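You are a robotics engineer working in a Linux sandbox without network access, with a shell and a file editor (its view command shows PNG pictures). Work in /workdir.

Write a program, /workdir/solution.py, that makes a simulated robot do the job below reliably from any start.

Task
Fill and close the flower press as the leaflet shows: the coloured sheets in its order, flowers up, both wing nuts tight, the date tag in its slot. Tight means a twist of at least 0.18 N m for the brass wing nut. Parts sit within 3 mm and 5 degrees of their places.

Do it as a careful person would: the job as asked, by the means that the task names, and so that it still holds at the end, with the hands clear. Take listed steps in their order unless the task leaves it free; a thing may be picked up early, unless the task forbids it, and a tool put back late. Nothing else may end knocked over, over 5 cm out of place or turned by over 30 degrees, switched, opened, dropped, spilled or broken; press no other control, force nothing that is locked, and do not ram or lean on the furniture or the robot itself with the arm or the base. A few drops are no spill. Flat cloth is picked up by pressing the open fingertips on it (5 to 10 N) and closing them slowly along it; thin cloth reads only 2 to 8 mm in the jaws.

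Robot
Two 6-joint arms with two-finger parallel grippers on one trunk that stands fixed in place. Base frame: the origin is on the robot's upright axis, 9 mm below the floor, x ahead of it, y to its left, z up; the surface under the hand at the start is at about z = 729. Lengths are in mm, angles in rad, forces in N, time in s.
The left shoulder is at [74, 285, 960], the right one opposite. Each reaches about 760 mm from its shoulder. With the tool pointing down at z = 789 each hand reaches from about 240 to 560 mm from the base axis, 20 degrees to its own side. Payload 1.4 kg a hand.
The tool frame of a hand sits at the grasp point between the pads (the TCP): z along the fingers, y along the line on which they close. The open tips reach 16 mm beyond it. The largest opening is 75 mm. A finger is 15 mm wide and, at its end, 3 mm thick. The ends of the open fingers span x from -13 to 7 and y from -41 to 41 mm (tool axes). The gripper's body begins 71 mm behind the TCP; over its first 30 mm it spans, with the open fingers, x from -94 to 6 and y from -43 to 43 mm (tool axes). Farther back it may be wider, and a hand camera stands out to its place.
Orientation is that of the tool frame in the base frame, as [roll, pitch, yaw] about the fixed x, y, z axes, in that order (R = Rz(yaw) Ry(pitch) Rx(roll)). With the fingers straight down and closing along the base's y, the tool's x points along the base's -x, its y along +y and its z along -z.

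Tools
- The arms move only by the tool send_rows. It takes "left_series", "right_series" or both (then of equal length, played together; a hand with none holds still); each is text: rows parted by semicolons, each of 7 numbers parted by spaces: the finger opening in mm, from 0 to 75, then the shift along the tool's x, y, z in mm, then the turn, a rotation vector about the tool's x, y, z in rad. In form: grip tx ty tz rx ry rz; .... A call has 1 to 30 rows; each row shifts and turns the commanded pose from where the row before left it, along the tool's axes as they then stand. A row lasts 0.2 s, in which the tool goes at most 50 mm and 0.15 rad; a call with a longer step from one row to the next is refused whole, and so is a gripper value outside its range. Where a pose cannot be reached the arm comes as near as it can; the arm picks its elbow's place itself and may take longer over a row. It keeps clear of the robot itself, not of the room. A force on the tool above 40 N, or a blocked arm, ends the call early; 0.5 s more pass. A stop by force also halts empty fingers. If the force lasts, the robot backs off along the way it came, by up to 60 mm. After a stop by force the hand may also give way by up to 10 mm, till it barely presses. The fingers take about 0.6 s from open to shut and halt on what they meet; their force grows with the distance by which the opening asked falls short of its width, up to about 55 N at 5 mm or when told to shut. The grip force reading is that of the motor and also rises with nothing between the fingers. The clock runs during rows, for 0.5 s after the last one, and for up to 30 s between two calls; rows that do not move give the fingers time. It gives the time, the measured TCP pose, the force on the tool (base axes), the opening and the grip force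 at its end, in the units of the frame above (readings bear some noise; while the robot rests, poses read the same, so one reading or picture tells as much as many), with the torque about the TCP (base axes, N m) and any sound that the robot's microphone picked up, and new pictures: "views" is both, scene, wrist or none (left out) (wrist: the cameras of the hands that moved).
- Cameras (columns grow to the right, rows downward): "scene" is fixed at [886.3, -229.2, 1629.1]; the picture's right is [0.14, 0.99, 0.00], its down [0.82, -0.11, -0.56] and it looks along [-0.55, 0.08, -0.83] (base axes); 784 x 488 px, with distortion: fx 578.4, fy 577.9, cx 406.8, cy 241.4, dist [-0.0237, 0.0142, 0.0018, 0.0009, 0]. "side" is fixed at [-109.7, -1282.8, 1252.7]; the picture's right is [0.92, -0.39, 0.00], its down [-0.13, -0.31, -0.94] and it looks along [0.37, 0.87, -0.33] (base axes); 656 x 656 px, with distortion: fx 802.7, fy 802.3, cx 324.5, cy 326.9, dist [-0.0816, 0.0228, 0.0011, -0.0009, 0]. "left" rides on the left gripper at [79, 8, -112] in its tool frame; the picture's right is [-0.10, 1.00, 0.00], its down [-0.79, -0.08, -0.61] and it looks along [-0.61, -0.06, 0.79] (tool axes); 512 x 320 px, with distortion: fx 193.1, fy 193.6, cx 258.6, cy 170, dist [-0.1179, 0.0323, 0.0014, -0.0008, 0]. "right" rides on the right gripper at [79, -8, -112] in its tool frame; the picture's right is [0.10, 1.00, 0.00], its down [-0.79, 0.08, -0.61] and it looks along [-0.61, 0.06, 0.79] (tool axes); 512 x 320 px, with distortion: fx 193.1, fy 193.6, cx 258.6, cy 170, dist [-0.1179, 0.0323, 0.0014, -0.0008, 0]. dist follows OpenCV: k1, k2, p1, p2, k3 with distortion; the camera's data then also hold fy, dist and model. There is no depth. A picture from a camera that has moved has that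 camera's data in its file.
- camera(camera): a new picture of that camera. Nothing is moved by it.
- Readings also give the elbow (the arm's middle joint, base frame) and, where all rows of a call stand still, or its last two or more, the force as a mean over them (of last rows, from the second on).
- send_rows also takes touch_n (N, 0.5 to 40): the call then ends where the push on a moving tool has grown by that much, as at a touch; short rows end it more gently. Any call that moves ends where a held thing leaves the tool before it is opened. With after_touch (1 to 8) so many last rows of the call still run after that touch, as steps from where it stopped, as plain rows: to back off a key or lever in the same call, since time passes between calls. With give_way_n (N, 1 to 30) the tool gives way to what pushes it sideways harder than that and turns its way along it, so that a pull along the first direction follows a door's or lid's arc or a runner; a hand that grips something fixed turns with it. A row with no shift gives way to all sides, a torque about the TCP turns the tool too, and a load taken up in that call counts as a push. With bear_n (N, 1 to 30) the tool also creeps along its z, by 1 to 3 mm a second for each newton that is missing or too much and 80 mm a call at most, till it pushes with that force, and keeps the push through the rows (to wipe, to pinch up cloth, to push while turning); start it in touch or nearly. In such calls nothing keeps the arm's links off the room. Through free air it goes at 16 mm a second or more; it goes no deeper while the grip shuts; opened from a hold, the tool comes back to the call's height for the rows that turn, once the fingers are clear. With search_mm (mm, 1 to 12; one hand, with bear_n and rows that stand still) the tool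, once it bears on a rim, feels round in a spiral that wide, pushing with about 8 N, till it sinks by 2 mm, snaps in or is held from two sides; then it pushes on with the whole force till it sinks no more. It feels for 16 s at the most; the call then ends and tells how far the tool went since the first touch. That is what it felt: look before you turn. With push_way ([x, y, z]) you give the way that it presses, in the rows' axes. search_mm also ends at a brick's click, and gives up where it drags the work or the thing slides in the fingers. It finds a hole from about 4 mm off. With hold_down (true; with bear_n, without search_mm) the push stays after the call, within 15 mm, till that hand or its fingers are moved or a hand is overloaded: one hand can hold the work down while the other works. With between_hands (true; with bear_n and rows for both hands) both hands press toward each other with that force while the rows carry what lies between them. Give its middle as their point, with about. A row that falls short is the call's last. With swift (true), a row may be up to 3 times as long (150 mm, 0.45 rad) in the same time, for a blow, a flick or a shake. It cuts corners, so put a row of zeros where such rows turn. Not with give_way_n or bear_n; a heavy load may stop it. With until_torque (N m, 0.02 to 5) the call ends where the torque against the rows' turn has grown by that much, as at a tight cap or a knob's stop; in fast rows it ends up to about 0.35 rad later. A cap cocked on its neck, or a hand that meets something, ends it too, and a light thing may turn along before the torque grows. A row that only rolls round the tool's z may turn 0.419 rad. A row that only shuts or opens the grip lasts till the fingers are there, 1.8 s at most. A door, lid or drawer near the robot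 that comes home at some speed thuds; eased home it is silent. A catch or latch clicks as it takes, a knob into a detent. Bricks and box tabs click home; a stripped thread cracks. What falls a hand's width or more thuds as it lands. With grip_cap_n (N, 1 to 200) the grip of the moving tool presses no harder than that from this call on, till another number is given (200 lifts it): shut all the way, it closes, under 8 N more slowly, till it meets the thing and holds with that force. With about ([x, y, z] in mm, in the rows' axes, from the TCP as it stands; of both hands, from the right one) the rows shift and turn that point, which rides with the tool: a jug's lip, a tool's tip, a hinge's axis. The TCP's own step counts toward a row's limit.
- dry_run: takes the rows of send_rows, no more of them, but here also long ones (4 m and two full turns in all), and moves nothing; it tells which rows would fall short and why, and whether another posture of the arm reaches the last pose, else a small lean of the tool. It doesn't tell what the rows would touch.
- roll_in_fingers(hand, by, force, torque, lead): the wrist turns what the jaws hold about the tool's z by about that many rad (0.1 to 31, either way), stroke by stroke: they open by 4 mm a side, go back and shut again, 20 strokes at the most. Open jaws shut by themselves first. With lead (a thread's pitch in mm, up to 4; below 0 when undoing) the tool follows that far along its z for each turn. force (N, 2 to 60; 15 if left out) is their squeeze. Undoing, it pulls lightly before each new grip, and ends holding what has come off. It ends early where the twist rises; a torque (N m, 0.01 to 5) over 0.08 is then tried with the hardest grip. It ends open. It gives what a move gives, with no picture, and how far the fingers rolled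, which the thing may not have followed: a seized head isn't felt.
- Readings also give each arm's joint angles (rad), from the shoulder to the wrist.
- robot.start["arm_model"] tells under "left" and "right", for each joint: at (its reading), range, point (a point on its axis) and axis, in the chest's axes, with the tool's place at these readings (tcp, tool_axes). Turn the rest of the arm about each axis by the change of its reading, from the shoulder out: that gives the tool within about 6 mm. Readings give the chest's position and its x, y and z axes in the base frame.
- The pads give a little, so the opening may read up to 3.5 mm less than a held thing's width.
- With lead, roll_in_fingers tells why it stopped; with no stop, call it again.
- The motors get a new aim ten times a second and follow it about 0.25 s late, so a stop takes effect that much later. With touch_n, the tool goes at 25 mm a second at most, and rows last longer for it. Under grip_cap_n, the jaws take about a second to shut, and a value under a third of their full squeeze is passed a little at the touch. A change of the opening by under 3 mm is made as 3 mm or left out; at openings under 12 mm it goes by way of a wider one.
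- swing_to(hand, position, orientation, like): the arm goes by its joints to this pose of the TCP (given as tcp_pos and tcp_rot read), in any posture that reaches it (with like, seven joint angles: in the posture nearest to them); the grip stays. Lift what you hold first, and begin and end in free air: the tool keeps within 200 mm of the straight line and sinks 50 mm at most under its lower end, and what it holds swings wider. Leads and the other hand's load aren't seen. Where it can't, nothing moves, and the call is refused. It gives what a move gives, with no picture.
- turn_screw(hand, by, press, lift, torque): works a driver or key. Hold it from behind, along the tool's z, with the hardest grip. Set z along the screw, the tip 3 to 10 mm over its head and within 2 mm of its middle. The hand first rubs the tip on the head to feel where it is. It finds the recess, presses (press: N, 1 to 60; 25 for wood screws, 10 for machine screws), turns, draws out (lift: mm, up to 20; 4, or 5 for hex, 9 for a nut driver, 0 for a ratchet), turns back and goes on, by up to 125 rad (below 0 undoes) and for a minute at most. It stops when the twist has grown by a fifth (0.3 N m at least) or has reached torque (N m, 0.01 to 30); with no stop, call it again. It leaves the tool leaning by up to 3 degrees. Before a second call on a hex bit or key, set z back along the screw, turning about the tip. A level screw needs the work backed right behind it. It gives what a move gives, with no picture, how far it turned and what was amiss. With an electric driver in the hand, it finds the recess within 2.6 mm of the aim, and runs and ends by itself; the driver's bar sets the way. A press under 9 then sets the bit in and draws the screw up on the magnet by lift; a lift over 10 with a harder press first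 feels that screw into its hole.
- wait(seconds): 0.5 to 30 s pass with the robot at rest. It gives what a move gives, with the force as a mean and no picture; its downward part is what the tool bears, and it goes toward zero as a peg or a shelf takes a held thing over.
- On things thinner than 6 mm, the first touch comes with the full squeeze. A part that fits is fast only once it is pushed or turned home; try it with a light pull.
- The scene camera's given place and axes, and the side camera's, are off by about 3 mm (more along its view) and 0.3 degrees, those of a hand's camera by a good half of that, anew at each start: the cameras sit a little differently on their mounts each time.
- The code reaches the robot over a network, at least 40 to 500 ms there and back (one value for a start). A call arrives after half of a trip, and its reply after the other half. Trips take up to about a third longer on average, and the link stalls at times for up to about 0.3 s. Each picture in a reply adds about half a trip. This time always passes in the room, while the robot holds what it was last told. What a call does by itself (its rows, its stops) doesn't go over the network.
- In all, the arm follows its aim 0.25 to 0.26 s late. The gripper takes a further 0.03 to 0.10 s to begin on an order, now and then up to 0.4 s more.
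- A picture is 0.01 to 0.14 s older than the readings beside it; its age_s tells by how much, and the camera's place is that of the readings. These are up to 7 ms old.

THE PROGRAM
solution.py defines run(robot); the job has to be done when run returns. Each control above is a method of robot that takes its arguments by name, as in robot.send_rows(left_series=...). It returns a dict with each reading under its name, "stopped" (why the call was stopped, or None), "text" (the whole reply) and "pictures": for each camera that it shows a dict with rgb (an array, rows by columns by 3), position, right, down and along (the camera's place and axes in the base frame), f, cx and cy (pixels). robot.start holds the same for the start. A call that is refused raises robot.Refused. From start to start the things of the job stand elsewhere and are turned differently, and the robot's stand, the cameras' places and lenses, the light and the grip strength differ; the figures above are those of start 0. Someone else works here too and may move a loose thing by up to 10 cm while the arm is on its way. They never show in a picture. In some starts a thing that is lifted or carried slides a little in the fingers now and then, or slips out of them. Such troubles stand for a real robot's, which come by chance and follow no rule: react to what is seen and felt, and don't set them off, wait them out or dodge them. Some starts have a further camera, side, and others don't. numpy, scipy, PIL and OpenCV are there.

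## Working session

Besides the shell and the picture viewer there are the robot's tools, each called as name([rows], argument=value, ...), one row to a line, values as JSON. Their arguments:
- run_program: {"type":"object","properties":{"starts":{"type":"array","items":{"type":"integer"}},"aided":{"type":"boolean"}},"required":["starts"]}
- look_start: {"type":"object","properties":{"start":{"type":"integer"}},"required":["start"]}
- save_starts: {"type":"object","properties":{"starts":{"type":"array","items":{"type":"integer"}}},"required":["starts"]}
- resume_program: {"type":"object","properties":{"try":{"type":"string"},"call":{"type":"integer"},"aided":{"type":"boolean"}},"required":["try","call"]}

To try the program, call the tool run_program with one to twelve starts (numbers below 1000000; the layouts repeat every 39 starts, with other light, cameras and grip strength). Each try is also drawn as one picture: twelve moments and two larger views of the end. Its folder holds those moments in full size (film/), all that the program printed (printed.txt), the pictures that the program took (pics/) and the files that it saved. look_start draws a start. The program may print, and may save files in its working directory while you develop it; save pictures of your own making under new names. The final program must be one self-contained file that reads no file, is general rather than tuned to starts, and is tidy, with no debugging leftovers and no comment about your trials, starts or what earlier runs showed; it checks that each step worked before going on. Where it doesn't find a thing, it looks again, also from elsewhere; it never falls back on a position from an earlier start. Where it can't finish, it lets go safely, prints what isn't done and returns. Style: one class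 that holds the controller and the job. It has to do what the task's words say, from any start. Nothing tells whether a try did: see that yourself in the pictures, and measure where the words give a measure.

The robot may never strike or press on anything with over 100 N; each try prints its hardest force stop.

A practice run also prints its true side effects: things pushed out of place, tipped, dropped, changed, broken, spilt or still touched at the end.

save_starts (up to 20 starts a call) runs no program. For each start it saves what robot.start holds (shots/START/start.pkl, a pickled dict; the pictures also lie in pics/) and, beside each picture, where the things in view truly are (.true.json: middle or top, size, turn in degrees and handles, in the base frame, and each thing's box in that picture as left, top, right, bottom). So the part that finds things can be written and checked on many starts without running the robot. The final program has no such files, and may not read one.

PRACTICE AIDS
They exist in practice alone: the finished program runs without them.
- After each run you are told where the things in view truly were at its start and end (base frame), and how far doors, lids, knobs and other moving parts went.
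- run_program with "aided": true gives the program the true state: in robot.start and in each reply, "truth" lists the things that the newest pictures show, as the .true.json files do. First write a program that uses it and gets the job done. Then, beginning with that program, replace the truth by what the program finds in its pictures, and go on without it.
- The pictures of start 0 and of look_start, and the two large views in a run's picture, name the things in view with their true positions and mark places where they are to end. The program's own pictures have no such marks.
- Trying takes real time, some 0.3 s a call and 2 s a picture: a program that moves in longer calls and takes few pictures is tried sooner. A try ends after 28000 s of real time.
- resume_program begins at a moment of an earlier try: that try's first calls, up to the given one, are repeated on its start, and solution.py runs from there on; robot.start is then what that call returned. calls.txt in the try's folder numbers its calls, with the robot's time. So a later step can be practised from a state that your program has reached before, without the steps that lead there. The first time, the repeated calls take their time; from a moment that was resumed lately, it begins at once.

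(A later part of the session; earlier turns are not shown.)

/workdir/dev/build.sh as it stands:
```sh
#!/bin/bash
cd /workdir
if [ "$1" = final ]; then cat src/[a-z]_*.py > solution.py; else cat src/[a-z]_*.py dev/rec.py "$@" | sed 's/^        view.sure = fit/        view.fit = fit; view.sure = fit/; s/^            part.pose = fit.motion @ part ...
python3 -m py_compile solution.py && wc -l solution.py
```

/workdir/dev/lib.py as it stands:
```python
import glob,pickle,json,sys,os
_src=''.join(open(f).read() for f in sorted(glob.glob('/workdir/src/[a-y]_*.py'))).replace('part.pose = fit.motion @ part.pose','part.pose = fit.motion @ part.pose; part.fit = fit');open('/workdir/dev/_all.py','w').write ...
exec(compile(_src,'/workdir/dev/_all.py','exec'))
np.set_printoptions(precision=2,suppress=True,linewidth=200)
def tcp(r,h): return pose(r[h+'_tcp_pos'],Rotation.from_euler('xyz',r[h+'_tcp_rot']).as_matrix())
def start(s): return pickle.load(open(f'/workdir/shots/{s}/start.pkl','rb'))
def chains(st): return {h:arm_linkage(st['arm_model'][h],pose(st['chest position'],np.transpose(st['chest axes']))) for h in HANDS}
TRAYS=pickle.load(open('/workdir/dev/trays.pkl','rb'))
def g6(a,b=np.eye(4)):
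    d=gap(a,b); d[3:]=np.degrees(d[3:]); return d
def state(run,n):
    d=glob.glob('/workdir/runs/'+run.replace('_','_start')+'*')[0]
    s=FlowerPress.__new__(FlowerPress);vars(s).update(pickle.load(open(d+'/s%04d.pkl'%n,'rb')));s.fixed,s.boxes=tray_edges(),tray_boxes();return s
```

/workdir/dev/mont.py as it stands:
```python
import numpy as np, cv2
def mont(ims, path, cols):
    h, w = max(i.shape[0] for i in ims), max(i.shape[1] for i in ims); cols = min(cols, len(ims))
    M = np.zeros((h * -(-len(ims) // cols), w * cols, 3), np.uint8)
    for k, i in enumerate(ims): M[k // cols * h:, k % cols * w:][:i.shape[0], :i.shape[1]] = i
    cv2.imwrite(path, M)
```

```bash
cd /workdir; cat dev/res.sh | cut -c1-200
```

```text
#!/bin/bash
# res.sh RUN N [extra.py]: build a solution that goes on from state N of RUN
cd /workdir; python3 - "$1" "$2" > /tmp/res.py <<'PY'
import sys,glob,base64,zlib
d=glob.glob('/workdir/runs/'+sys.argv[1].replace('_','_start')+'*')[0]
print("def experiment(robot):\n    s = _resume(robot, %r, %s)\n    globals().get('trial', FlowerPress.run)(s)"%(base64.b64encode(zlib.compress(open(d+'/s%04d.pkl'%int(sys.argv[2]),'rb').read())).decod
PY
dev/build.sh dev/hook.py /tmp/res.py $3
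```

```bash
cd /workdir; dev/res.sh 050_5067 287
```

```text
2000 solution.py
```

resume_program(try="050_start5067", call=287)

```text
start 5067: the program ran to its end; ended at 1821 s after 630 calls; force stops 0; side effects: none; picture: runs/054_start5067/film.png
truly, at the start (base frame, mm): corrugated spacer middle [386.0, 101.0, 743.0], turned -97.0 degrees; daisy blotter sheet middle [508.0, -407.0, 742.0], turned -97.0 degrees; corrugated spacer middle [475.0, 90.0, 743.0], turned -97.0 degrees; violet blotter sheet middle [329.0, -386.0, 742.0], turned -97.0 degrees; corrugated spacer middle [564.0, 80.0, 743.0], turned -97.0 degrees; poppy blotter sheet middle [597.0, -417.0, 742.0], turned -97.0 degrees; corrugated spacer middle [654.0, 70.0, 743.0], turned -97.0 degrees; fern blotter sheet middle [418.0, -396.0, 742.0], turned -97.0 degrees; corrugated spacer middle [564.0, -167.0, 743.0], turned -97.0 degrees; flower press top middle [645.0, -176.0, 747.0], turned -97.0 degrees; brass washer middle [374.0, -89.0, 741.0], turned -97.0 degrees; brass washer middle [361.0, -198.0, 741.0], turned -97.0 degrees; date tag middle [367.0, -144.0, 756.0], turned -97.0 degrees; brass wing nut middle [605.0, -47.0, 738.0], turned -32.0 degrees; brass wing nut middle [332.0, -95.0, 738.0], turned -79.0 degrees; badge press ram middle [480.0, 392.0, 855.0], slid to -0.0 (shut 0.0, open 52.0)
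truly, at the end (base frame, mm): corrugated spacer middle [480.0, -156.0, 747.0], turned -97.0 degrees; daisy blotter sheet middle [480.0, -157.0, 750.0], turned -97.0 degrees; corrugated spacer middle [480.0, -157.0, 753.0], turned -97.0 degrees; violet blotter sheet middle [480.0, -156.0, 756.0], turned -97.0 degrees; corrugated spacer middle [480.0, -157.0, 759.0], turned -97.0 degrees; poppy blotter sheet middle [480.0, -156.0, 762.0], turned -97.0 degrees; corrugated spacer middle [479.0, -156.0, 771.0], turned -97.0 degrees; fern blotter sheet middle [480.0, -156.0, 768.0], turned -97.0 degrees; corrugated spacer middle [480.0, -156.0, 765.0], turned -97.0 degrees; flower press top middle [480.0, -157.0, 779.0], turned -97.0 degrees; brass washer middle [489.0, -79.0, 786.0], turned -170.0 degrees; brass washer middle [471.0, -234.0, 786.0], turned -98.0 degrees; date tag middle [481.0, -156.0, 801.0], turned -97.0 degrees; brass wing nut middle [488.0, -79.0, 795.0], turned -52.0 degrees; brass wing nut middle [471.0, -234.0, 795.0], turned -108.0 degrees; badge press lever middle [465.0, 394.0, 1069.0], turned to -0.0 degrees (shut 0.0, open 70.0)
truly, parts that move: badge press ram slides from 0 (shut) to 52 (open) mm: -0 at the start, -0 to -0 on the way, -0 at the end; badge press lever turns from 0 (shut) to 70 (open) degrees: -0 at the start, -0 to -0 on the way, -0 at the end
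Trying again: the nut isn't where it was.
  STOP 415 stopped in row 7 (right hand): the torque grew by the amount asked; the commanded pose is now the measured one
  STOP 569 stopped in row 13 (right hand): the torque grew by the amount asked; the commanded pose is now the measured one
  STOP 588 stopped in row 3 (right hand): the torque grew by the amount asked; the commanded pose is now the measured one
calls 630 real 3176 s, of it robot 3111 s
```

```bash
cd /workdir; cp -r src dev/src_054; cut -c1-220 dev/t_leaf.py; ls shots | wc -l; ls v | grep -i leaf
```

```text
from lib import *
from mont import mont
ims=[]
for s in range(0,39):
    st=start(s);T=TRAYS[s]
    v=view_of(st['pictures']['scene']);v.pose=inv(T)@v.pose
    g=tray_grey(v);balance(v,g)
    u,w=np.meshgrid(np.arange(260,-260,-2.),np.arange(260,-20,-2.))
    a=rad(50)
    P=np.stack([235+w*np.cos(a),u,-9+w*np.sin(a)],-1)
    im=np.clip(sample(v.rgb,project(v,P))*1.4,0,255).astype(np.uint8)[...,::-1].copy()
    cv2.putText(im,str(s),(4,14),0,.5,(0,255,255),1);ims.append(im)
mont(ims,'../v/m.png',6)
40
```

```bash
cd /workdir; dev/build.sh final; cp solution.py dev/sol_055_final.py; grep -n "open(\|pickle\|truth\|debug" solution.py; python3 -m pyflakes solution.py 2>&1 | head; sed -n 1,40p solution.py
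```

```text
1920 solution.py
python3.13: No module named pyflakes
"""Fills and closes the flower press.

All work is planned in the frame of the tray: its origin is under the middle of the press, on the
tray's top, with x away from the robot, y along the press and z up (mm). The arms' readings are too
rough for the fits, so each hand takes its true place from the edges that its camera sees.
"""
from contextlib import contextmanager, suppress
from functools import lru_cache
from itertools import chain, islice, permutations, product, takewhile
from types import SimpleNamespace

import cv2
import numpy as np
from scipy.ndimage import binary_fill_holes
from scipy.spatial.transform import Rotation

inv, norm, rad = np.linalg.inv, np.linalg.norm, np.radians
HANDS = ("left", "right")


# ---------------------------------------------------------------- rigid motions

def pose(shift=(0, 0, 0), turn=(0, 0, 0)):
    """A 4 x 4 pose from a shift and a turn (a matrix or a rotation vector)."""
    turn = np.asarray(turn, float)
    out = np.eye(4)
    out[:3, :3] = turn if turn.ndim == 2 else cv2.Rodrigues(turn)[0]
    out[:3, 3] = shift
    return out


def flat(x, y, z, yaw=0.0):
    return pose((x, y, z), (0, 0, yaw))


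def carry(frame, points):
    return np.asarray(points, float) @ frame[:3, :3].T + frame[:3, 3]


def unit(vector):
```

run_program(starts=[5070,5071,5072,5073,5074,5075,5076,5077,5079,5080,5081,5082])

```text
start 5070: the program ran to its end; ended at 1595 s after 873 calls; force stops 0; side effects: none; picture: runs/055_start5070/film.png
truly, at the start (base frame, mm): corrugated spacer middle [305.0, 81.0, 739.0], turned -94.0 degrees; daisy blotter sheet middle [447.0, -421.0, 738.0], turned -94.0 degrees; corrugated spacer middle [395.0, 74.0, 739.0], turned -94.0 degrees; violet blotter sheet middle [268.0, -408.0, 738.0], turned -94.0 degrees; corrugated spacer middle [484.0, 67.0, 739.0], turned -94.0 degrees; poppy blotter sheet middle [537.0, -428.0, 738.0], turned -94.0 degrees; corrugated spacer middle [574.0, 60.0, 739.0], turned -94.0 degrees; fern blotter sheet middle [357.0, -415.0, 738.0], turned -94.0 degrees; corrugated spacer middle [494.0, -179.0, 739.0], turned -94.0 degrees; flower press top middle [576.0, -186.0, 743.0], turned -94.0 degrees; brass washer middle [301.0, -109.0, 738.0], turned -94.0 degrees; brass washer middle [292.0, -219.0, 738.0], turned -94.0 degrees; date tag middle [296.0, -164.0, 752.0], turned -94.0 degrees; brass wing nut middle [338.0, -287.0, 735.0], turned -44.0 degrees; brass wing nut middle [350.0, -165.0, 735.0], turned -20.0 degrees; flower press base middle [409.0, -173.0, 765.0], turned -94.0 degrees
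truly, at the end (base frame, mm): corrugated spacer middle [410.0, -172.0, 743.0], turned -95.0 degrees; daisy blotter sheet middle [409.0, -173.0, 746.0], turned -95.0 degrees; corrugated spacer middle [410.0, -172.0, 749.0], turned -94.0 degrees; violet blotter sheet middle [409.0, -172.0, 752.0], turned -94.0 degrees; corrugated spacer middle [409.0, -172.0, 755.0], turned -94.0 degrees; poppy blotter sheet middle [410.0, -172.0, 758.0], turned -94.0 degrees; corrugated spacer middle [410.0, -172.0, 767.0], turned -95.0 degrees; fern blotter sheet middle [410.0, -173.0, 764.0], turned -94.0 degrees; corrugated spacer middle [410.0, -173.0, 761.0], turned -94.0 degrees; flower press top middle [410.0, -172.0, 775.0], turned -95.0 degrees; brass washer middle [415.0, -94.0, 783.0], turned -85.0 degrees; brass washer middle [404.0, -250.0, 783.0], turned -94.0 degrees; date tag middle [410.0, -173.0, 797.0], turned 85.0 degrees; brass wing nut middle [403.0, -250.0, 792.0], turned -74.0 degrees; brass wing nut middle [416.0, -95.0, 792.0], turned -52.0 degrees; badge press lever middle [373.0, 376.0, 1066.0], turned to -0.0 degrees (shut 0.0, open 70.0)
truly, parts that move: badge press lever turns from 0 (shut) to 70 (open) degrees: -0 at the start, -0 to -0 on the way, -0 at the end
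Trying again: the tag doesn't go in.

start 5071: the program ran to its end; ended at 1893 s after 918 calls; force stops 0; side effects: none; picture: runs/055_start5071/film.png
truly, at the start (base frame, mm): corrugated spacer middle [374.0, 250.0, 744.0], turned -89.0 degrees; daisy blotter sheet middle [563.0, -237.0, 743.0], turned -89.0 degrees; corrugated spacer middle [464.0, 251.0, 744.0], turned -89.0 degrees; violet blotter sheet middle [383.0, -240.0, 743.0], turned -89.0 degrees; corrugated spacer middle [554.0, 253.0, 744.0], turned -89.0 degrees; poppy blotter sheet middle [653.0, -236.0, 743.0], turned -89.0 degrees; corrugated spacer middle [644.0, 254.0, 744.0], turned -89.0 degrees; fern blotter sheet middle [473.0, -239.0, 743.0], turned -89.0 degrees; corrugated spacer middle [587.0, 8.0, 744.0], turned -89.0 degrees; flower press top middle [669.0, 10.0, 748.0], turned -89.0 degrees; brass washer middle [388.0, 60.0, 742.0], turned -89.0 degrees; brass washer middle [390.0, -50.0, 742.0], turned -89.0 degrees; date tag middle [389.0, 5.0, 757.0], turned -89.0 degrees; brass wing nut middle [316.0, 13.0, 734.0], turned 3.0 degrees; brass wing nut middle [346.0, -48.0, 739.0], turned -123.0 degrees; flower press base middle [502.0, 7.0, 769.0], turned -89.0 degrees
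truly, at the end (base frame, mm): corrugated spacer middle [502.0, 7.0, 748.0], turned -89.0 degrees; daisy blotter sheet middle [502.0, 8.0, 751.0], turned -89.0 degrees; corrugated spacer middle [502.0, 7.0, 754.0], turned -89.0 degrees; violet blotter sheet middle [502.0, 8.0, 757.0], turned -89.0 degrees; corrugated spacer middle [502.0, 7.0, 760.0], turned -89.0 degrees; poppy blotter sheet middle [502.0, 8.0, 763.0], turned -89.0 degrees; corrugated spacer middle [502.0, 6.0, 772.0], turned -89.0 degrees; fern blotter sheet middle [502.0, 7.0, 769.0], turned -89.0 degrees; corrugated spacer middle [502.0, 6.0, 766.0], turned -89.0 degrees; flower press top middle [502.0, 7.0, 780.0], turned -89.0 degrees; brass washer middle [501.0, 85.0, 787.0], turned -119.0 degrees; brass washer middle [503.0, -71.0, 787.0], turned -60.0 degrees; date tag middle [502.0, 8.0, 802.0], turned -90.0 degrees; brass wing nut middle [501.0, 85.0, 796.0], turned -76.0 degrees; brass wing nut middle [503.0, -71.0, 796.0], turned 171.0 degrees; badge press lever middle [414.0, 550.0, 1070.0], turned to -0.0 degrees (shut 0.0, open 70.0)
truly, parts that move: badge press lever turns from 0 (shut) to 70 (open) degrees: -0 at the start, -0 to -0 on the way, -0 at the end; badge press ram slides from 0 (shut) to 52 (open) mm: -0 at the start, -0 to -0 on the way, -0 at the end

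start 5072: the program ran to its end; ended at 2054 s after 1035 calls; force stops 0; side effects: none; picture: runs/055_start5072/film.png
truly, at the start (base frame, mm): corrugated spacer middle [387.0, 190.0, 734.0], turned -89.0 degrees; daisy blotter sheet middle [574.0, -297.0, 733.0], turned -89.0 degrees; corrugated spacer middle [477.0, 192.0, 734.0], turned -89.0 degrees; violet blotter sheet middle [394.0, -300.0, 733.0], turned -89.0 degrees; corrugated spacer middle [567.0, 193.0, 734.0], turned -89.0 degrees; poppy blotter sheet middle [664.0, -296.0, 733.0], turned -89.0 degrees; corrugated spacer middle [657.0, 194.0, 734.0], turned -89.0 degrees; fern blotter sheet middle [484.0, -298.0, 733.0], turned -89.0 degrees; corrugated spacer middle [598.0, -52.0, 734.0], turned -89.0 degrees; flower press top middle [680.0, -51.0, 738.0], turned -89.0 degrees; brass washer middle [400.0, 1.0, 733.0], turned -89.0 degrees; brass washer middle [401.0, -109.0, 733.0], turned -89.0 degrees; date tag middle [400.0, -54.0, 747.0], turned -89.0 degrees; brass wing nut middle [437.0, -39.0, 730.0], turned 5.0 degrees; brass wing nut middle [338.0, 19.0, 730.0], turned -11.0 degrees; flower press base middle [513.0, -53.0, 760.0], turned -89.0 degrees
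truly, at the end (base frame, mm): corrugated spacer middle [513.0, -53.0, 738.0], turned -89.0 degrees; daisy blotter sheet middle [513.0, -53.0, 741.0], turned -89.0 degrees; corrugated spacer middle [513.0, -54.0, 744.0], turned -89.0 degrees; violet blotter sheet middle [512.0, -54.0, 747.0], turned -89.0 degrees; corrugated spacer middle [512.0, -54.0, 750.0], turned -89.0 degrees; poppy blotter sheet middle [512.0, -53.0, 753.0], turned -89.0 degrees; corrugated spacer middle [512.0, -54.0, 762.0], turned -89.0 degrees; fern blotter sheet middle [512.0, -53.0, 759.0], turned -89.0 degrees; corrugated spacer middle [512.0, -53.0, 756.0], turned -89.0 degrees; flower press top middle [512.0, -54.0, 770.0], turned -89.0 degrees; brass washer middle [512.0, 25.0, 778.0], turned -149.0 degrees; brass washer middle [515.0, -131.0, 778.0], turned -60.0 degrees; date tag middle [513.0, -54.0, 792.0], turned -89.0 degrees; brass wing nut middle [514.0, -131.0, 787.0], turned -38.0 degrees; brass wing nut middle [512.0, 25.0, 787.0], turned -123.0 degrees; badge press lever middle [428.0, 491.0, 1061.0], turned to -0.0 degrees (shut 0.0, open 70.0)
truly, parts that move: badge press lever turns from 0 (shut) to 70 (open) degrees: -0 at the start, -0 to -0 on the way, -0 at the end; badge press ram slides from 0 (shut) to 52 (open) mm: -0 at the start, -0 to -0 on the way, -0 at the end

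start 5073: the program ran to its end; ended at 2265 s after 1060 calls; force stops 0; side effects: none; picture: runs/055_start5073/film.png
truly, at the start (base frame, mm): corrugated spacer middle [254.0, 209.0, 733.0], turned -85.0 degrees; daisy blotter sheet middle [476.0, -263.0, 732.0], turned -85.0 degrees; corrugated spacer middle [344.0, 217.0, 733.0], turned -85.0 degrees; violet blotter sheet middle [297.0, -279.0, 732.0], turned -85.0 degrees; corrugated spacer middle [433.0, 225.0, 733.0], turned -85.0 degrees; poppy blotter sheet middle [566.0, -255.0, 732.0], turned -85.0 degrees; corrugated spacer middle [523.0, 233.0, 733.0], turned -85.0 degrees; fern blotter sheet middle [386.0, -271.0, 732.0], turned -85.0 degrees; corrugated spacer middle [483.0, -17.0, 733.0], turned -85.0 degrees; flower press top middle [564.0, -10.0, 737.0], turned -85.0 degrees; brass washer middle [281.0, 21.0, 731.0], turned -85.0 degrees; brass washer middle [290.0, -89.0, 731.0], turned -85.0 degrees; date tag middle [285.0, -34.0, 746.0], turned -85.0 degrees; brass wing nut middle [214.0, -81.0, 720.0], turned 49.0 degrees; brass wing nut middle [334.0, -61.0, 728.0], turned 117.0 degrees; flower press base middle [398.0, -24.0, 758.0], turned -85.0 degrees
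truly, at the end (base frame, mm): corrugated spacer middle [398.0, -24.0, 737.0], turned -85.0 degrees; daisy blotter sheet middle [399.0, -23.0, 740.0], turned -85.0 degrees; corrugated spacer middle [398.0, -24.0, 743.0], turned -85.0 degrees; violet blotter sheet middle [398.0, -24.0, 746.0], turned -85.0 degrees; corrugated spacer middle [398.0, -25.0, 749.0], turned -85.0 degrees; poppy blotter sheet middle [397.0, -24.0, 752.0], turned -85.0 degrees; corrugated spacer middle [399.0, -23.0, 760.0], turned -85.0 degrees; fern blotter sheet middle [399.0, -23.0, 757.0], turned -85.0 degrees; corrugated spacer middle [397.0, -25.0, 754.0], turned 95.0 degrees; flower press top middle [398.0, -24.0, 768.0], turned -85.0 degrees; brass washer middle [392.0, 54.0, 776.0], turned -78.0 degrees; brass washer middle [405.0, -102.0, 776.0], turned -85.0 degrees; date tag middle [398.0, -24.0, 790.0], turned -85.0 degrees; brass wing nut middle [392.0, 54.0, 785.0], turned -126.0 degrees; brass wing nut middle [404.0, -101.0, 785.0], turned 82.0 degrees; badge press lever middle [273.0, 512.0, 1059.0], turned to -0.0 degrees (shut 0.0, open 70.0)
truly, parts that move: badge press lever turns from 0 (shut) to 70 (open) degrees: -0 at the start, -0 to -0 on the way, -0 at the end; badge press ram slides from 0 (shut) to 52 (open) mm: -0 at the start, -0 to -0 on the way, -0 at the end
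Trying again: the fingers didn't close on the nut as they should.

start 5074: the program ran to its end; ended at 2073 s after 1050 calls; force stops 0; side effects: none; picture: runs/055_start5074/film.png
truly, at the start (base frame, mm): corrugated spacer middle [405.0, 261.0, 742.0], turned -90.0 degrees; daisy blotter sheet middle [586.0, -229.0, 741.0], turned -90.0 degrees; corrugated spacer middle [495.0, 261.0, 742.0], turned -90.0 degrees; violet blotter sheet middle [406.0, -229.0, 741.0], turned -90.0 degrees; corrugated spacer middle [585.0, 261.0, 742.0], turned -90.0 degrees; poppy blotter sheet middle [676.0, -229.0, 741.0], turned -90.0 degrees; corrugated spacer middle [675.0, 261.0, 742.0], turned -90.0 degrees; fern blotter sheet middle [496.0, -229.0, 741.0], turned -90.0 degrees; corrugated spacer middle [614.0, 16.0, 742.0], turned -90.0 degrees; flower press top middle [696.0, 16.0, 746.0], turned -90.0 degrees; brass washer middle [416.0, 71.0, 740.0], turned -90.0 degrees; brass washer middle [416.0, -39.0, 740.0], turned -90.0 degrees; date tag middle [416.0, 16.0, 755.0], turned -90.0 degrees; brass wing nut middle [469.0, 137.0, 737.0], turned 145.0 degrees; brass wing nut middle [339.0, -123.0, 730.0], turned 0.0 degrees; flower press base middle [529.0, 16.0, 767.0], turned -90.0 degrees
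truly, at the end (base frame, mm): corrugated spacer middle [528.0, 16.0, 746.0], turned -90.0 degrees; daisy blotter sheet middle [529.0, 15.0, 749.0], turned -90.0 degrees; corrugated spacer middle [528.0, 16.0, 752.0], turned -90.0 degrees; violet blotter sheet middle [528.0, 16.0, 755.0], turned -90.0 degrees; corrugated spacer middle [528.0, 17.0, 758.0], turned -90.0 degrees; poppy blotter sheet middle [528.0, 15.0, 761.0], turned -90.0 degrees; corrugated spacer middle [528.0, 16.0, 770.0], turned -90.0 degrees; fern blotter sheet middle [528.0, 16.0, 767.0], turned -90.0 degrees; corrugated spacer middle [528.0, 15.0, 764.0], turned -90.0 degrees; flower press top middle [528.0, 17.0, 778.0], turned -90.0 degrees; brass washer middle [528.0, 94.0, 785.0], turned -61.0 degrees; brass washer middle [528.0, -61.0, 785.0], turned 90.0 degrees; date tag middle [528.0, 17.0, 800.0], turned -91.0 degrees; brass wing nut middle [529.0, 94.0, 794.0], turned 137.0 degrees; brass wing nut middle [528.0, -62.0, 794.0], turned 144.0 degrees; badge press lever middle [450.0, 561.0, 1068.0], turned to -0.0 degrees (shut 0.0, open 70.0)
truly, parts that move: badge press lever turns from 0 (shut) to 70 (open) degrees: -0 at the start, -0 to -0 on the way, -0 at the end; badge press ram slides from 0 (shut) to 52 (open) mm: -0 at the start, -0 to -0 on the way, -0 at the end

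start 5075: the program ran to its end; ended at 1729 s after 901 calls; force stops 0; side effects: none; picture: runs/055_start5075/film.png
truly, at the start (base frame, mm): corrugated spacer middle [403.0, 107.0, 743.0], turned -96.0 degrees; daisy blotter sheet middle [534.0, -399.0, 742.0], turned -96.0 degrees; corrugated spacer middle [493.0, 98.0, 743.0], turned -96.0 degrees; violet blotter sheet middle [355.0, -381.0, 742.0], turned -96.0 degrees; corrugated spacer middle [583.0, 89.0, 743.0], turned -96.0 degrees; poppy blotter sheet middle [623.0, -407.0, 742.0], turned -96.0 degrees; corrugated spacer middle [672.0, 80.0, 743.0], turned -96.0 degrees; fern blotter sheet middle [444.0, -390.0, 742.0], turned -96.0 degrees; corrugated spacer middle [586.0, -158.0, 743.0], turned -96.0 degrees; flower press top middle [668.0, -166.0, 747.0], turned -96.0 degrees; brass washer middle [395.0, -83.0, 741.0], turned -96.0 degrees; brass washer middle [384.0, -193.0, 741.0], turned -96.0 degrees; date tag middle [389.0, -138.0, 756.0], turned -96.0 degrees; brass wing nut middle [423.0, -167.0, 738.0], turned 87.0 degrees; brass wing nut middle [341.0, -177.0, 738.0], turned -167.0 degrees; flower press base middle [501.0, -149.0, 768.0], turned -96.0 degrees
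truly, at the end (base frame, mm): corrugated spacer middle [501.0, -149.0, 747.0], turned -96.0 degrees; daisy blotter sheet middle [500.0, -149.0, 750.0], turned -96.0 degrees; corrugated spacer middle [501.0, -148.0, 753.0], turned -96.0 degrees; violet blotter sheet middle [500.0, -148.0, 756.0], turned -96.0 degrees; corrugated spacer middle [501.0, -148.0, 759.0], turned -96.0 degrees; poppy blotter sheet middle [501.0, -149.0, 762.0], turned -96.0 degrees; corrugated spacer middle [500.0, -149.0, 770.0], turned -96.0 degrees; fern blotter sheet middle [501.0, -149.0, 767.0], turned -96.0 degrees; corrugated spacer middle [500.0, -149.0, 764.0], turned -96.0 degrees; flower press top middle [500.0, -149.0, 778.0], turned -96.0 degrees; brass washer middle [508.0, -72.0, 786.0], turned -2.0 degrees; brass washer middle [493.0, -227.0, 786.0], turned -96.0 degrees; date tag middle [501.0, -149.0, 800.0], turned -96.0 degrees; brass wing nut middle [509.0, -71.0, 795.0], turned 42.0 degrees; brass wing nut middle [493.0, -227.0, 795.0], turned 129.0 degrees; badge press lever middle [478.0, 401.0, 1069.0], turned to -0.0 degrees (shut 0.0, open 70.0)
truly, parts that move: badge press lever turns from 0 (shut) to 70 (open) degrees: -0 at the start, -0 to -0 on the way, -0 at the end; badge press ram slides from 0 (shut) to 52 (open) mm: -0 at the start, -0 to -0 on the way, -0 at the end
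Trying again: the washer doesn't go in.

start 5076: the program ran to its end; ended at 2480 s after 1225 calls; force stops 0; side effects: none; picture: runs/055_start5076/film.png
truly, at the start (base frame, mm): corrugated spacer middle [260.0, 209.0, 751.0], turned -84.0 degrees; daisy blotter sheet middle [487.0, -261.0, 750.0], turned -84.0 degrees; corrugated spacer middle [350.0, 218.0, 751.0], turned -84.0 degrees; violet blotter sheet middle [308.0, -278.0, 750.0], turned -84.0 degrees; corrugated spacer middle [439.0, 227.0, 751.0], turned -84.0 degrees; poppy blotter sheet middle [577.0, -252.0, 750.0], turned -84.0 degrees; corrugated spacer middle [529.0, 236.0, 751.0], turned -84.0 degrees; fern blotter sheet middle [398.0, -269.0, 750.0], turned -84.0 degrees; corrugated spacer middle [491.0, -14.0, 751.0], turned -84.0 degrees; flower press top middle [573.0, -6.0, 755.0], turned -84.0 degrees; brass washer middle [289.0, 21.0, 749.0], turned -84.0 degrees; brass washer middle [299.0, -88.0, 749.0], turned -84.0 degrees; date tag middle [294.0, -34.0, 764.0], turned -84.0 degrees; brass wing nut middle [189.0, 123.0, 737.0], turned -178.0 degrees; brass wing nut middle [225.0, 39.0, 746.0], turned -42.0 degrees; flower press base middle [407.0, -22.0, 776.0], turned -84.0 degrees
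truly, at the end (base frame, mm): corrugated spacer middle [397.0, 19.0, 759.0], turned -83.0 degrees; daisy blotter sheet middle [397.0, 20.0, 762.0], turned -83.0 degrees; corrugated spacer middle [397.0, 20.0, 765.0], turned -82.0 degrees; violet blotter sheet middle [396.0, 19.0, 768.0], turned -83.0 degrees; corrugated spacer middle [396.0, 19.0, 771.0], turned -82.0 degrees; poppy blotter sheet middle [396.0, 20.0, 774.0], turned -82.0 degrees; corrugated spacer middle [396.0, 21.0, 783.0], turned -82.0 degrees; fern blotter sheet middle [396.0, 20.0, 780.0], turned -82.0 degrees; corrugated spacer middle [396.0, 20.0, 777.0], turned 97.0 degrees; flower press top middle [396.0, 22.0, 791.0], turned -82.0 degrees; brass washer middle [386.0, 99.0, 795.0], turned -92.0 degrees; brass washer middle [407.0, -55.0, 802.0], turned 121.0 degrees; date tag middle [440.0, -234.0, 741.0], turned -61.0 degrees; brass wing nut middle [386.0, 99.0, 804.0], turned 114.0 degrees; brass wing nut middle [406.0, -55.0, 811.0], turned -63.0 degrees; badge press lever middle [275.0, 512.0, 1077.0], turned to -0.0 degrees (shut 0.0, open 70.0)
truly, parts that move: badge press lever turns from 0 (shut) to 70 (open) degrees: -0 at the start, -0 to -0 on the way, -0 at the end
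Trying again: the spacer doesn't go in.
Trying again: the right arm didn't finish a move (stopped in row 5 (right hand): the held thing left the tool; the commanded pose is now the measured one).
Trying again: the tag doesn't go in.
Trying again: the fingers didn't close on the tag as they should.
Trying again: no hand can take the tag as it lies.
Trying again: no hand can take the tag as it lies.
Trying again: no hand can take the tag as it lies.
Trying again: no hand can take the tag as it lies.
Trying again: no hand can take the tag as it lies.
Stopped: no hand can take the tag as it lies. Not done: tag.

start 5077: the program ran to its end; ended at 1426 s after 774 calls; force stops 0; side effects: none; picture: runs/055_start5077/film.png
truly, at the start (base frame, mm): corrugated spacer middle [288.0, 141.0, 744.0], turned -85.0 degrees; daisy blotter sheet middle [506.0, -333.0, 743.0], turned -85.0 degrees; corrugated spacer middle [377.0, 148.0, 744.0], turned -85.0 degrees; violet blotter sheet middle [327.0, -348.0, 743.0], turned -85.0 degrees; corrugated spacer middle [467.0, 155.0, 744.0], turned -85.0 degrees; poppy blotter sheet middle [596.0, -326.0, 743.0], turned -85.0 degrees; corrugated spacer middle [557.0, 162.0, 744.0], turned -85.0 degrees; fern blotter sheet middle [416.0, -340.0, 743.0], turned -85.0 degrees; corrugated spacer middle [514.0, -87.0, 744.0], turned -85.0 degrees; flower press top middle [596.0, -80.0, 748.0], turned -85.0 degrees; brass washer middle [313.0, -48.0, 743.0], turned -85.0 degrees; brass washer middle [321.0, -157.0, 743.0], turned -85.0 degrees; date tag middle [317.0, -103.0, 757.0], turned -85.0 degrees; brass wing nut middle [261.0, -181.0, 740.0], turned -175.0 degrees; brass wing nut middle [364.0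, -40.0, 740.0], turned -7.0 degrees; flower press base middle [430.0, -94.0, 769.0], turned -85.0 degrees
truly, at the end (base frame, mm): corrugated spacer middle [430.0, -93.0, 748.0], turned -85.0 degrees; daisy blotter sheet middle [429.0, -95.0, 751.0], turned -85.0 degrees; corrugated spacer middle [430.0, -93.0, 754.0], turned -85.0 degrees; violet blotter sheet middle [429.0, -94.0, 757.0], turned -85.0 degrees; corrugated spacer middle [429.0, -94.0, 760.0], turned -85.0 degrees; poppy blotter sheet middle [430.0, -94.0, 763.0], turned -85.0 degrees; corrugated spacer middle [430.0, -95.0, 772.0], turned -85.0 degrees; fern blotter sheet middle [430.0, -94.0, 769.0], turned -85.0 degrees; corrugated spacer middle [429.0, -95.0, 766.0], turned 95.0 degrees; flower press top middle [430.0, -94.0, 780.0], turned -85.0 degrees; brass washer middle [423.0, -16.0, 787.0], turned -77.0 degrees; brass washer middle [435.0, -172.0, 787.0], turned -55.0 degrees; date tag middle [429.0, -94.0, 802.0], turned -86.0 degrees; brass wing nut middle [436.0, -172.0, 796.0], turned 175.0 degrees; brass wing nut middle [423.0, -16.0, 796.0], turned -10.0 degrees; badge press lever middle [309.0, 443.0, 1070.0], turned to -0.0 degrees (shut 0.0, open 70.0)
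truly, parts that move: badge press lever turns from 0 (shut) to 70 (open) degrees: -0 at the start, -0 to -0 on the way, -0 at the end

start 5079: the program ran to its end; ended at 1704 s after 921 calls; force stops 0; side effects: none; picture: runs/055_start5079/film.png
truly, at the start (base frame, mm): corrugated spacer middle [310.0, 235.0, 741.0], turned -93.0 degrees; daisy blotter sheet middle [467.0, -263.0, 740.0], turned -93.0 degrees; corrugated spacer middle [399.0, 231.0, 741.0], turned -93.0 degrees; violet blotter sheet middle [287.0, -255.0, 740.0], turned -93.0 degrees; corrugated spacer middle [489.0, 227.0, 741.0], turned -93.0 degrees; poppy blotter sheet middle [557.0, -267.0, 740.0], turned -93.0 degrees; corrugated spacer middle [579.0, 223.0, 741.0], turned -93.0 degrees; fern blotter sheet middle [377.0, -259.0, 740.0], turned -93.0 degrees; corrugated spacer middle [506.0, -19.0, 741.0], turned -93.0 degrees; flower press top middle [588.0, -23.0, 745.0], turned -93.0 degrees; brass washer middle [311.0, 45.0, 740.0], turned -93.0 degrees; brass washer middle [306.0, -65.0, 740.0], turned -93.0 degrees; date tag middle [308.0, -10.0, 754.0], turned -93.0 degrees; brass wing nut middle [236.0, 135.0, 726.0], turned 83.0 degrees; brass wing nut middle [263.0, -101.0, 737.0], turned 169.0 degrees; flower press base middle [421.0, -15.0, 766.0], turned -93.0 degrees
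truly, at the end (base frame, mm): corrugated spacer middle [421.0, -15.0, 745.0], turned -93.0 degrees; daisy blotter sheet middle [421.0, -16.0, 748.0], turned -93.0 degrees; corrugated spacer middle [421.0, -15.0, 751.0], turned -93.0 degrees; violet blotter sheet middle [421.0, -16.0, 754.0], turned -93.0 degrees; corrugated spacer middle [421.0, -15.0, 757.0], turned -93.0 degrees; poppy blotter sheet middle [422.0, -15.0, 760.0], turned -93.0 degrees; corrugated spacer middle [422.0, -15.0, 769.0], turned -93.0 degrees; fern blotter sheet middle [422.0, -15.0, 766.0], turned -93.0 degrees; corrugated spacer middle [422.0, -15.0, 763.0], turned -93.0 degrees; flower press top middle [422.0, -15.0, 777.0], turned -93.0 degrees; brass washer middle [426.0, 62.0, 784.0], turned -63.0 degrees; brass washer middle [418.0, -93.0, 784.0], turned -179.0 degrees; date tag middle [422.0, -15.0, 799.0], turned -93.0 degrees; brass wing nut middle [425.0, 63.0, 793.0], turned 156.0 degrees; brass wing nut middle [417.0, -93.0, 793.0], turned 137.0 degrees; badge press lever middle [368.0, 533.0, 1068.0], turned to -0.0 degrees (shut 0.0, open 70.0)
truly, parts that move: badge press lever turns from 0 (shut) to 70 (open) degrees: -0 at the start, -0 to -0 on the way, -0 at the end
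Trying again: the washer doesn't go in.

start 5080: the program ran to its end; ended at 1954 s after 1003 calls; force stops 0; side effects: none; picture: runs/055_start5080/film.png
truly, at the start (base frame, mm): corrugated spacer middle [374.0, 177.0, 744.0], turned -90.0 degrees; daisy blotter sheet middle [559.0, -311.0, 743.0], turned -90.0 degrees; corrugated spacer middle [464.0, 178.0, 744.0], turned -90.0 degrees; violet blotter sheet middle [379.0, -313.0, 743.0], turned -90.0 degrees; corrugated spacer middle [554.0, 179.0, 744.0], turned -90.0 degrees; poppy blotter sheet middle [649.0, -311.0, 743.0], turned -90.0 degrees; corrugated spacer middle [644.0, 179.0, 744.0], turned -90.0 degrees; fern blotter sheet middle [469.0, -312.0, 743.0], turned -90.0 degrees; corrugated spacer middle [585.0, -66.0, 744.0], turned -90.0 degrees; flower press top middle [667.0, -66.0, 748.0], turned -90.0 degrees; brass washer middle [386.0, -13.0, 743.0], turned -90.0 degrees; brass washer middle [387.0, -123.0, 743.0], turned -90.0 degrees; date tag middle [387.0, -68.0, 757.0], turned -90.0 degrees; brass wing nut middle [329.0, 114.0, 740.0], turned 87.0 degrees; brass wing nut middle [313.0, -181.0, 731.0], turned -94.0 degrees; flower press base middle [500.0, -67.0, 769.0], turned -90.0 degrees
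truly, at the end (base frame, mm): corrugated spacer middle [500.0, -68.0, 748.0], turned -90.0 degrees; daisy blotter sheet middle [500.0, -68.0, 751.0], turned -90.0 degrees; corrugated spacer middle [500.0, -67.0, 754.0], turned -90.0 degrees; violet blotter sheet middle [500.0, -67.0, 757.0], turned -89.0 degrees; corrugated spacer middle [500.0, -68.0, 760.0], turned -89.0 degrees; poppy blotter sheet middle [500.0, -67.0, 763.0], turned -89.0 degrees; corrugated spacer middle [500.0, -67.0, 772.0], turned -90.0 degrees; fern blotter sheet middle [500.0, -67.0, 769.0], turned -90.0 degrees; corrugated spacer middle [499.0, -68.0, 766.0], turned -90.0 degrees; flower press top middle [500.0, -67.0, 780.0], turned -90.0 degrees; brass washer middle [499.0, 11.0, 787.0], turned -150.0 degrees; brass washer middle [501.0, -145.0, 787.0], turned -89.0 degrees; date tag middle [500.0, -67.0, 802.0], turned -90.0 degrees; brass wing nut middle [499.0, 11.0, 796.0], turned -120.0 degrees; brass wing nut middle [500.0, -145.0, 796.0], turned 139.0 degrees; badge press lever middle [417.0, 477.0, 1071.0], turned to -0.0 degrees (shut 0.0, open 70.0)
truly, parts that move: badge press lever turns from 0 (shut) to 70 (open) degrees: -0 at the start, -0 to -0 on the way, -0 at the end; badge press ram slides from 0 (shut) to 52 (open) mm: -0 at the start, -0 to -0 on the way, -0 at the end
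Trying again: the fingers don't get down beside the nut.

start 5081: the program ran to its end; ended at 1795 s after 874 calls; force stops 0; side effects: none; picture: runs/055_start5081/film.png
truly, at the start (base frame, mm): corrugated spacer middle [227.0, 188.0, 732.0], turned -89.0 degrees; daisy blotter sheet middle [417.0, -299.0, 731.0], turned -89.0 degrees; corrugated spacer middle [317.0, 189.0, 732.0], turned -89.0 degrees; violet blotter sheet middle [237.0, -302.0, 731.0], turned -89.0 degrees; corrugated spacer middle [407.0, 191.0, 732.0], turned -89.0 degrees; poppy blotter sheet middle [507.0, -297.0, 731.0], turned -89.0 degrees; corrugated spacer middle [497.0, 193.0, 732.0], turned -89.0 degrees; fern blotter sheet middle [327.0, -300.0, 731.0], turned -89.0 degrees; corrugated spacer middle [440.0, -53.0, 732.0], turned -89.0 degrees; flower press top middle [522.0, -51.0, 736.0], turned -89.0 degrees; brass washer middle [241.0, -2.0, 731.0], turned -89.0 degrees; brass washer middle [243.0, -112.0, 731.0], turned -89.0 degrees; date tag middle [242.0, -57.0, 745.0], turned -89.0 degrees; brass wing nut middle [296.0, -175.0, 728.0], turned -90.0 degrees; brass wing nut middle [282.0, 62.0, 728.0], turned 20.0 degrees; flower press base middle [355.0, -55.0, 757.0], turned -89.0 degrees
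truly, at the end (base frame, mm): corrugated spacer middle [354.0, -56.0, 736.0], turned -89.0 degrees; daisy blotter sheet middle [355.0, -55.0, 739.0], turned -89.0 degrees; corrugated spacer middle [355.0, -54.0, 742.0], turned -89.0 degrees; violet blotter sheet middle [356.0, -55.0, 745.0], turned -89.0 degrees; corrugated spacer middle [355.0, -54.0, 748.0], turned -89.0 degrees; poppy blotter sheet middle [355.0, -56.0, 751.0], turned -89.0 degrees; corrugated spacer middle [355.0, -54.0, 760.0], turned -89.0 degrees; fern blotter sheet middle [355.0, -55.0, 757.0], turned -89.0 degrees; corrugated spacer middle [355.0, -56.0, 754.0], turned -89.0 degrees; flower press top middle [355.0, -55.0, 768.0], turned -89.0 degrees; brass washer middle [354.0, 23.0, 775.0], turned -37.0 degrees; brass washer middle [357.0, -133.0, 775.0], turned -89.0 degrees; date tag middle [355.0, -55.0, 790.0], turned -89.0 degrees; brass wing nut middle [357.0, -133.0, 784.0], turned -35.0 degrees; brass wing nut middle [353.0, 23.0, 784.0], turned 50.0 degrees; badge press lever middle [266.0, 488.0, 1059.0], turned to -0.0 degrees (shut 0.0, open 70.0)
truly, parts that move: badge press lever turns from 0 (shut) to 70 (open) degrees: -0 at the start, -0 to -0 on the way, -0 at the end; badge press ram slides from 0 (shut) to 52 (open) mm: -0 at the start, -0 to -0 on the way, -0 at the end
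Trying again: the right arm didn't finish a move (stopped in row 6 (right hand): the held thing left the tool; the commanded pose is now the measured one).

start 5082: the program ran to its end; ended at 1480 s after 787 calls; force stops 0; side effects: none; picture: runs/055_start5082/film.png
truly, at the start (base frame, mm): corrugated spacer middle [224.0, 231.0, 732.0], turned -87.0 degrees; daisy blotter sheet middle [429.0, -249.0, 731.0], turned -87.0 degrees; corrugated spacer middle [314.0, 235.0, 732.0], turned -87.0 degrees; violet blotter sheet middle [249.0, -259.0, 731.0], turned -87.0 degrees; corrugated spacer middle [403.0, 240.0, 732.0], turned -87.0 degrees; poppy blotter sheet middle [519.0, -245.0, 731.0], turned -87.0 degrees; corrugated spacer middle [493.0, 245.0, 732.0], turned -87.0 degrees; fern blotter sheet middle [339.0, -254.0, 731.0], turned -87.0 degrees; corrugated spacer middle [444.0, -3.0, 732.0], turned -87.0 degrees; flower press top middle [526.0, 1.0, 736.0], turned -87.0 degrees; brass washer middle [244.0, 41.0, 731.0], turned -87.0 degrees; brass washer middle [249.0, -68.0, 731.0], turned -87.0 degrees; date tag middle [246.0, -14.0, 745.0], turned -87.0 degrees; brass wing nut middle [193.0, -87.0, 728.0], turned -82.0 degrees; brass wing nut middle [191.0, 97.0, 728.0], turned 7.0 degrees; flower press base middle [359.0, -8.0, 757.0], turned -87.0 degrees
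truly, at the end (base frame, mm): corrugated spacer middle [359.0, -7.0, 736.0], turned -87.0 degrees; daisy blotter sheet middle [360.0, -7.0, 739.0], turned -87.0 degrees; corrugated spacer middle [359.0, -7.0, 742.0], turned -87.0 degrees; violet blotter sheet middle [359.0, -9.0, 745.0], turned -87.0 degrees; corrugated spacer middle [360.0, -9.0, 748.0], turned -87.0 degrees; poppy blotter sheet middle [360.0, -8.0, 751.0], turned -87.0 degrees; corrugated spacer middle [359.0, -8.0, 760.0], turned -87.0 degrees; fern blotter sheet middle [360.0, -8.0, 757.0], turned -87.0 degrees; corrugated spacer middle [359.0, -8.0, 754.0], turned -87.0 degrees; flower press top middle [359.0, -8.0, 768.0], turned -87.0 degrees; brass washer middle [355.0, 70.0, 775.0], turned -87.0 degrees; brass washer middle [363.0, -85.0, 775.0], turned -147.0 degrees; date tag middle [359.0, -9.0, 790.0], turned -86.0 degrees; brass wing nut middle [364.0, -86.0, 784.0], turned -154.0 degrees; brass wing nut middle [355.0, 70.0, 784.0], turned -37.0 degrees; badge press lever middle [253.0, 533.0, 1059.0], turned to -0.0 degrees (shut 0.0, open 70.0)
truly, parts that move: badge press lever turns from 0 (shut) to 70 (open) degrees: -0 at the start, -0 to -0 on the way, -0 at the end
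```

```bash
cd /workdir; cmp solution.py dev/sol_055_final.py && echo same; ls runs/055_start5076 runs/055_start5076/film; ls runs/055_start5076/pics | wc -l; ls runs/055_start5076/pics | tail -4; sed -n '1p;1000,1003p' runs/055_start5076/calls.txt | cut -c1-160
```

```text
same
runs/055_start5076:
calls.txt
film
film.png
pics
printed.txt
solution.py

runs/055_start5076/film:
00_0s.png
01_48s.png
02_129s.png
03_204s.png
04_401s.png
05_615s.png
06_847s.png
07_1048s.png
08_1436s.png
09_1771s.png
10_2296s.png
11_2480s.png
716
990_right.json
990_right.png
997_right.json
997_right.png
1 3.2 s send_rows
1000 1953.4 s send_rows
1001 1953.6 s camera
1002 1955.7 s send_rows
1003 1955.8 s camera
```

View /workdir/runs/055_start5076/film.png

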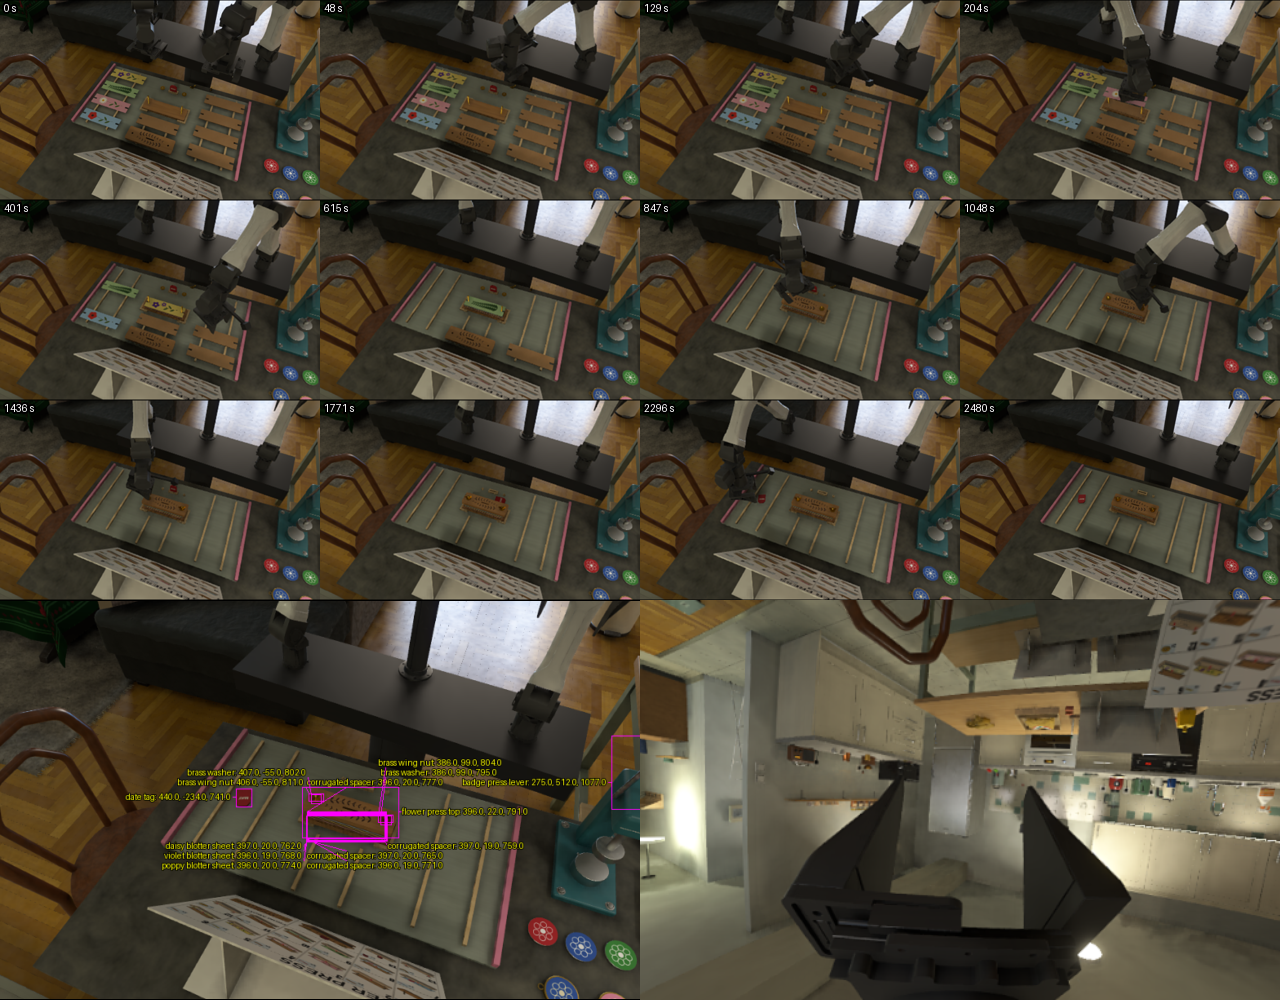

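```bash
cd /workdir; d=runs/055_start5076; awk '$2>1600 && $4=="camera"{printf "%s(%d) ",$1,$2}' $d/calls.txt; echo; cat dev/mont.py; cat dev/drops.py | cut -c1-200
```

```text
819(1616) 821(1619) 828(1640) 830(1642) 837(1663) 839(1666) 859(1702) 861(1705) 875(1729) 877(1732) 879(1735) 882(1740) 884(1742) 891(1752) 895(1762) 902(1779) 906(1788) 913(1807) 915(1810) 921(1823) 923(1826) 930(1839) 934(1849) 938(1858) 940(1861) 942(1864) 945(1868) 947(1871) 953(1881) 955(1884) 957(1886) 959(1890) 961(1893) 963(1896) 965(1899) 967(1902) 969(1905) 971(1907) 973(1910) 975(1914) 977(1917) 979(1920) 981(1922) 983(1925) 985(1929) 987(1931) 989(1934) 991(1938) 993(1941) 995(1944) 997(1947) 999(1950) 1001(1953) 1003(1955) 1005(1958) 1007(1962) 1009(1965) 1011(1967) 1013(1970) 1015(1974) 1017(1977) 1019(1979) 1021(1982) 1023(1985) 1025(1989) 1027(1992) 1029(1994) 1031(1997) 1033(2001) 1035(2003) 1037(2006) 1049(2030) 1053(2040) 1057(2054) 1059(2057) 1062(2061) 1068(2073) 1072(2084) 1076(2100) 1078(2103) 1081(2107) 1087(2119) 1091(2130) 1095(2144) 1097(2147) 1100(2151) 1106(2163) 1110(2173) 1114(2188) 1116(2191) 1118(2194) 1121(2198) 1127(2209) 1131(2218) 1135(2233) 1137(2235) 1139(2238) 1142(2242) 1148(2253) 1152(2263) 1156(2277) 1158(2280) 1166(2296) 1170(2306) 1174(2320) 1178(2330) 1182(2340) 1186(2354) 1190(2363) 1194(2376) 1198(2396) 1202(2406) 1206(2420) 1210(2430) 1214(2443) 1218(2452) 1222(2466) 
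import numpy as np, cv2
def mont(ims, path, cols):
    h, w = max(i.shape[0] for i in ims), max(i.shape[1] for i in ims); cols = min(cols, len(ims))
    M = np.zeros((h * -(-len(ims) // cols), w * cols, 3), np.uint8)
    for k, i in enumerate(ims): M[k // cols * h:, k % cols * w:][:i.shape[0], :i.shape[1]] = i
    cv2.imwrite(path, M)

_START = int(os.getcwd().split('start')[-1].split('/')[0]) if 'start' in os.getcwd() else 0
if 1000 <= _START < 5000:
    _rng, _go, _step = np.random.default_rng(_START), FlowerPress.go, FlowerPress.do_step
    def _dropping(s, arm, aims, grip=None, **options):
        if s.robot.n > getattr(s, 'limit', 1e9): s.limit = 1e9; raise LookupError('budget')
        if arm.held and len(aims) > 15 and not getattr(arm.held, 'dropped', 0):
            arm.held.dropped = 1; p = arm.held
            _go(s, arm, aims[:_rng.integers(4, len(aims) - 7)])
            _P(s, 'DROP', p.name, _f(g6(s.where(arm) @ arm.hold)))
            s.part_with(arm); s.send(arm, [arm.aim] * 2, min(arm.opening + 14, 75)); s.send(arm, [arm.aim] * 2, 0)
            raise RuntimeError('drop')
        return _go(s, arm, aims, grip, **options)
    def _each(s, name, y):
        s.limit = s.robot.n + 150
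        try: _step(s, name, y)
        except LookupError as e:
            s.limit = 1e9; print('FAILED', name, s.robot.n, e); _P(s, 'FAILED', name, e); s.let_go()
            for p in s.parts:
                if p.name == name and getattr(p, 'dropped', 0) and p.state != 'placed': p.name, p.state = 'junk', 'loose'
    _recover = FlowerPress.recover
    FlowerPress.go, FlowerPress.do_step, FlowerPress.tighten = _dropping, _each, lambda s, n: None
    FlowerPress.recover = lambda s, p, t: _recover(s, p, t) if str(t) != 'drop' else setattr(p, 'mishaps', p.mishaps + 1)
_print = print
def print(*a, **k):
    if 'file' in k or not str(a[0]).startswith(('Trying', '  STOP')): _print(*a, **k)
    else: _print('#', *a, file=_out, flush=True)
```

```bash
cd /workdir/dev; cat > pm.py <<'E'
import sys,glob,cv2,numpy as np
from mont import mont
d='/workdir/runs/'+sys.argv[1].replace('_','_start');ims=[]
for n in sys.argv[2:]:
    im=cv2.imread(glob.glob(d+'/pics/%03d_*.png'%int(n))[0]);im=np.clip(im*(110/im.mean()),0,255).astype(np.uint8)[:260,96:416].copy()
    cv2.putText(im,n,(4,14),0,.5,(0,255,255),1);ims.append(im)
mont(ims,'/workdir/v/m.png',4)
E
python3 pm.py 055_5076 861 877 884 891 895 913 915 930 942 947 957 1037
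```

```text
Traceback (most recent call last):
  File "/workdir/dev/pm.py", line 5, in <module>
    im=cv2.imread(glob.glob(d+'/pics/%03d_*.png'%int(n))[0]);im=np.clip(im*(110/im.mean()),0,255).astype(np.uint8)[:260,96:416].copy()
                  ~~~~~~~~~~~~~~~~~~~~~~~~~~~~~~~~~~~~~~^^^
IndexError: list index out of range
```

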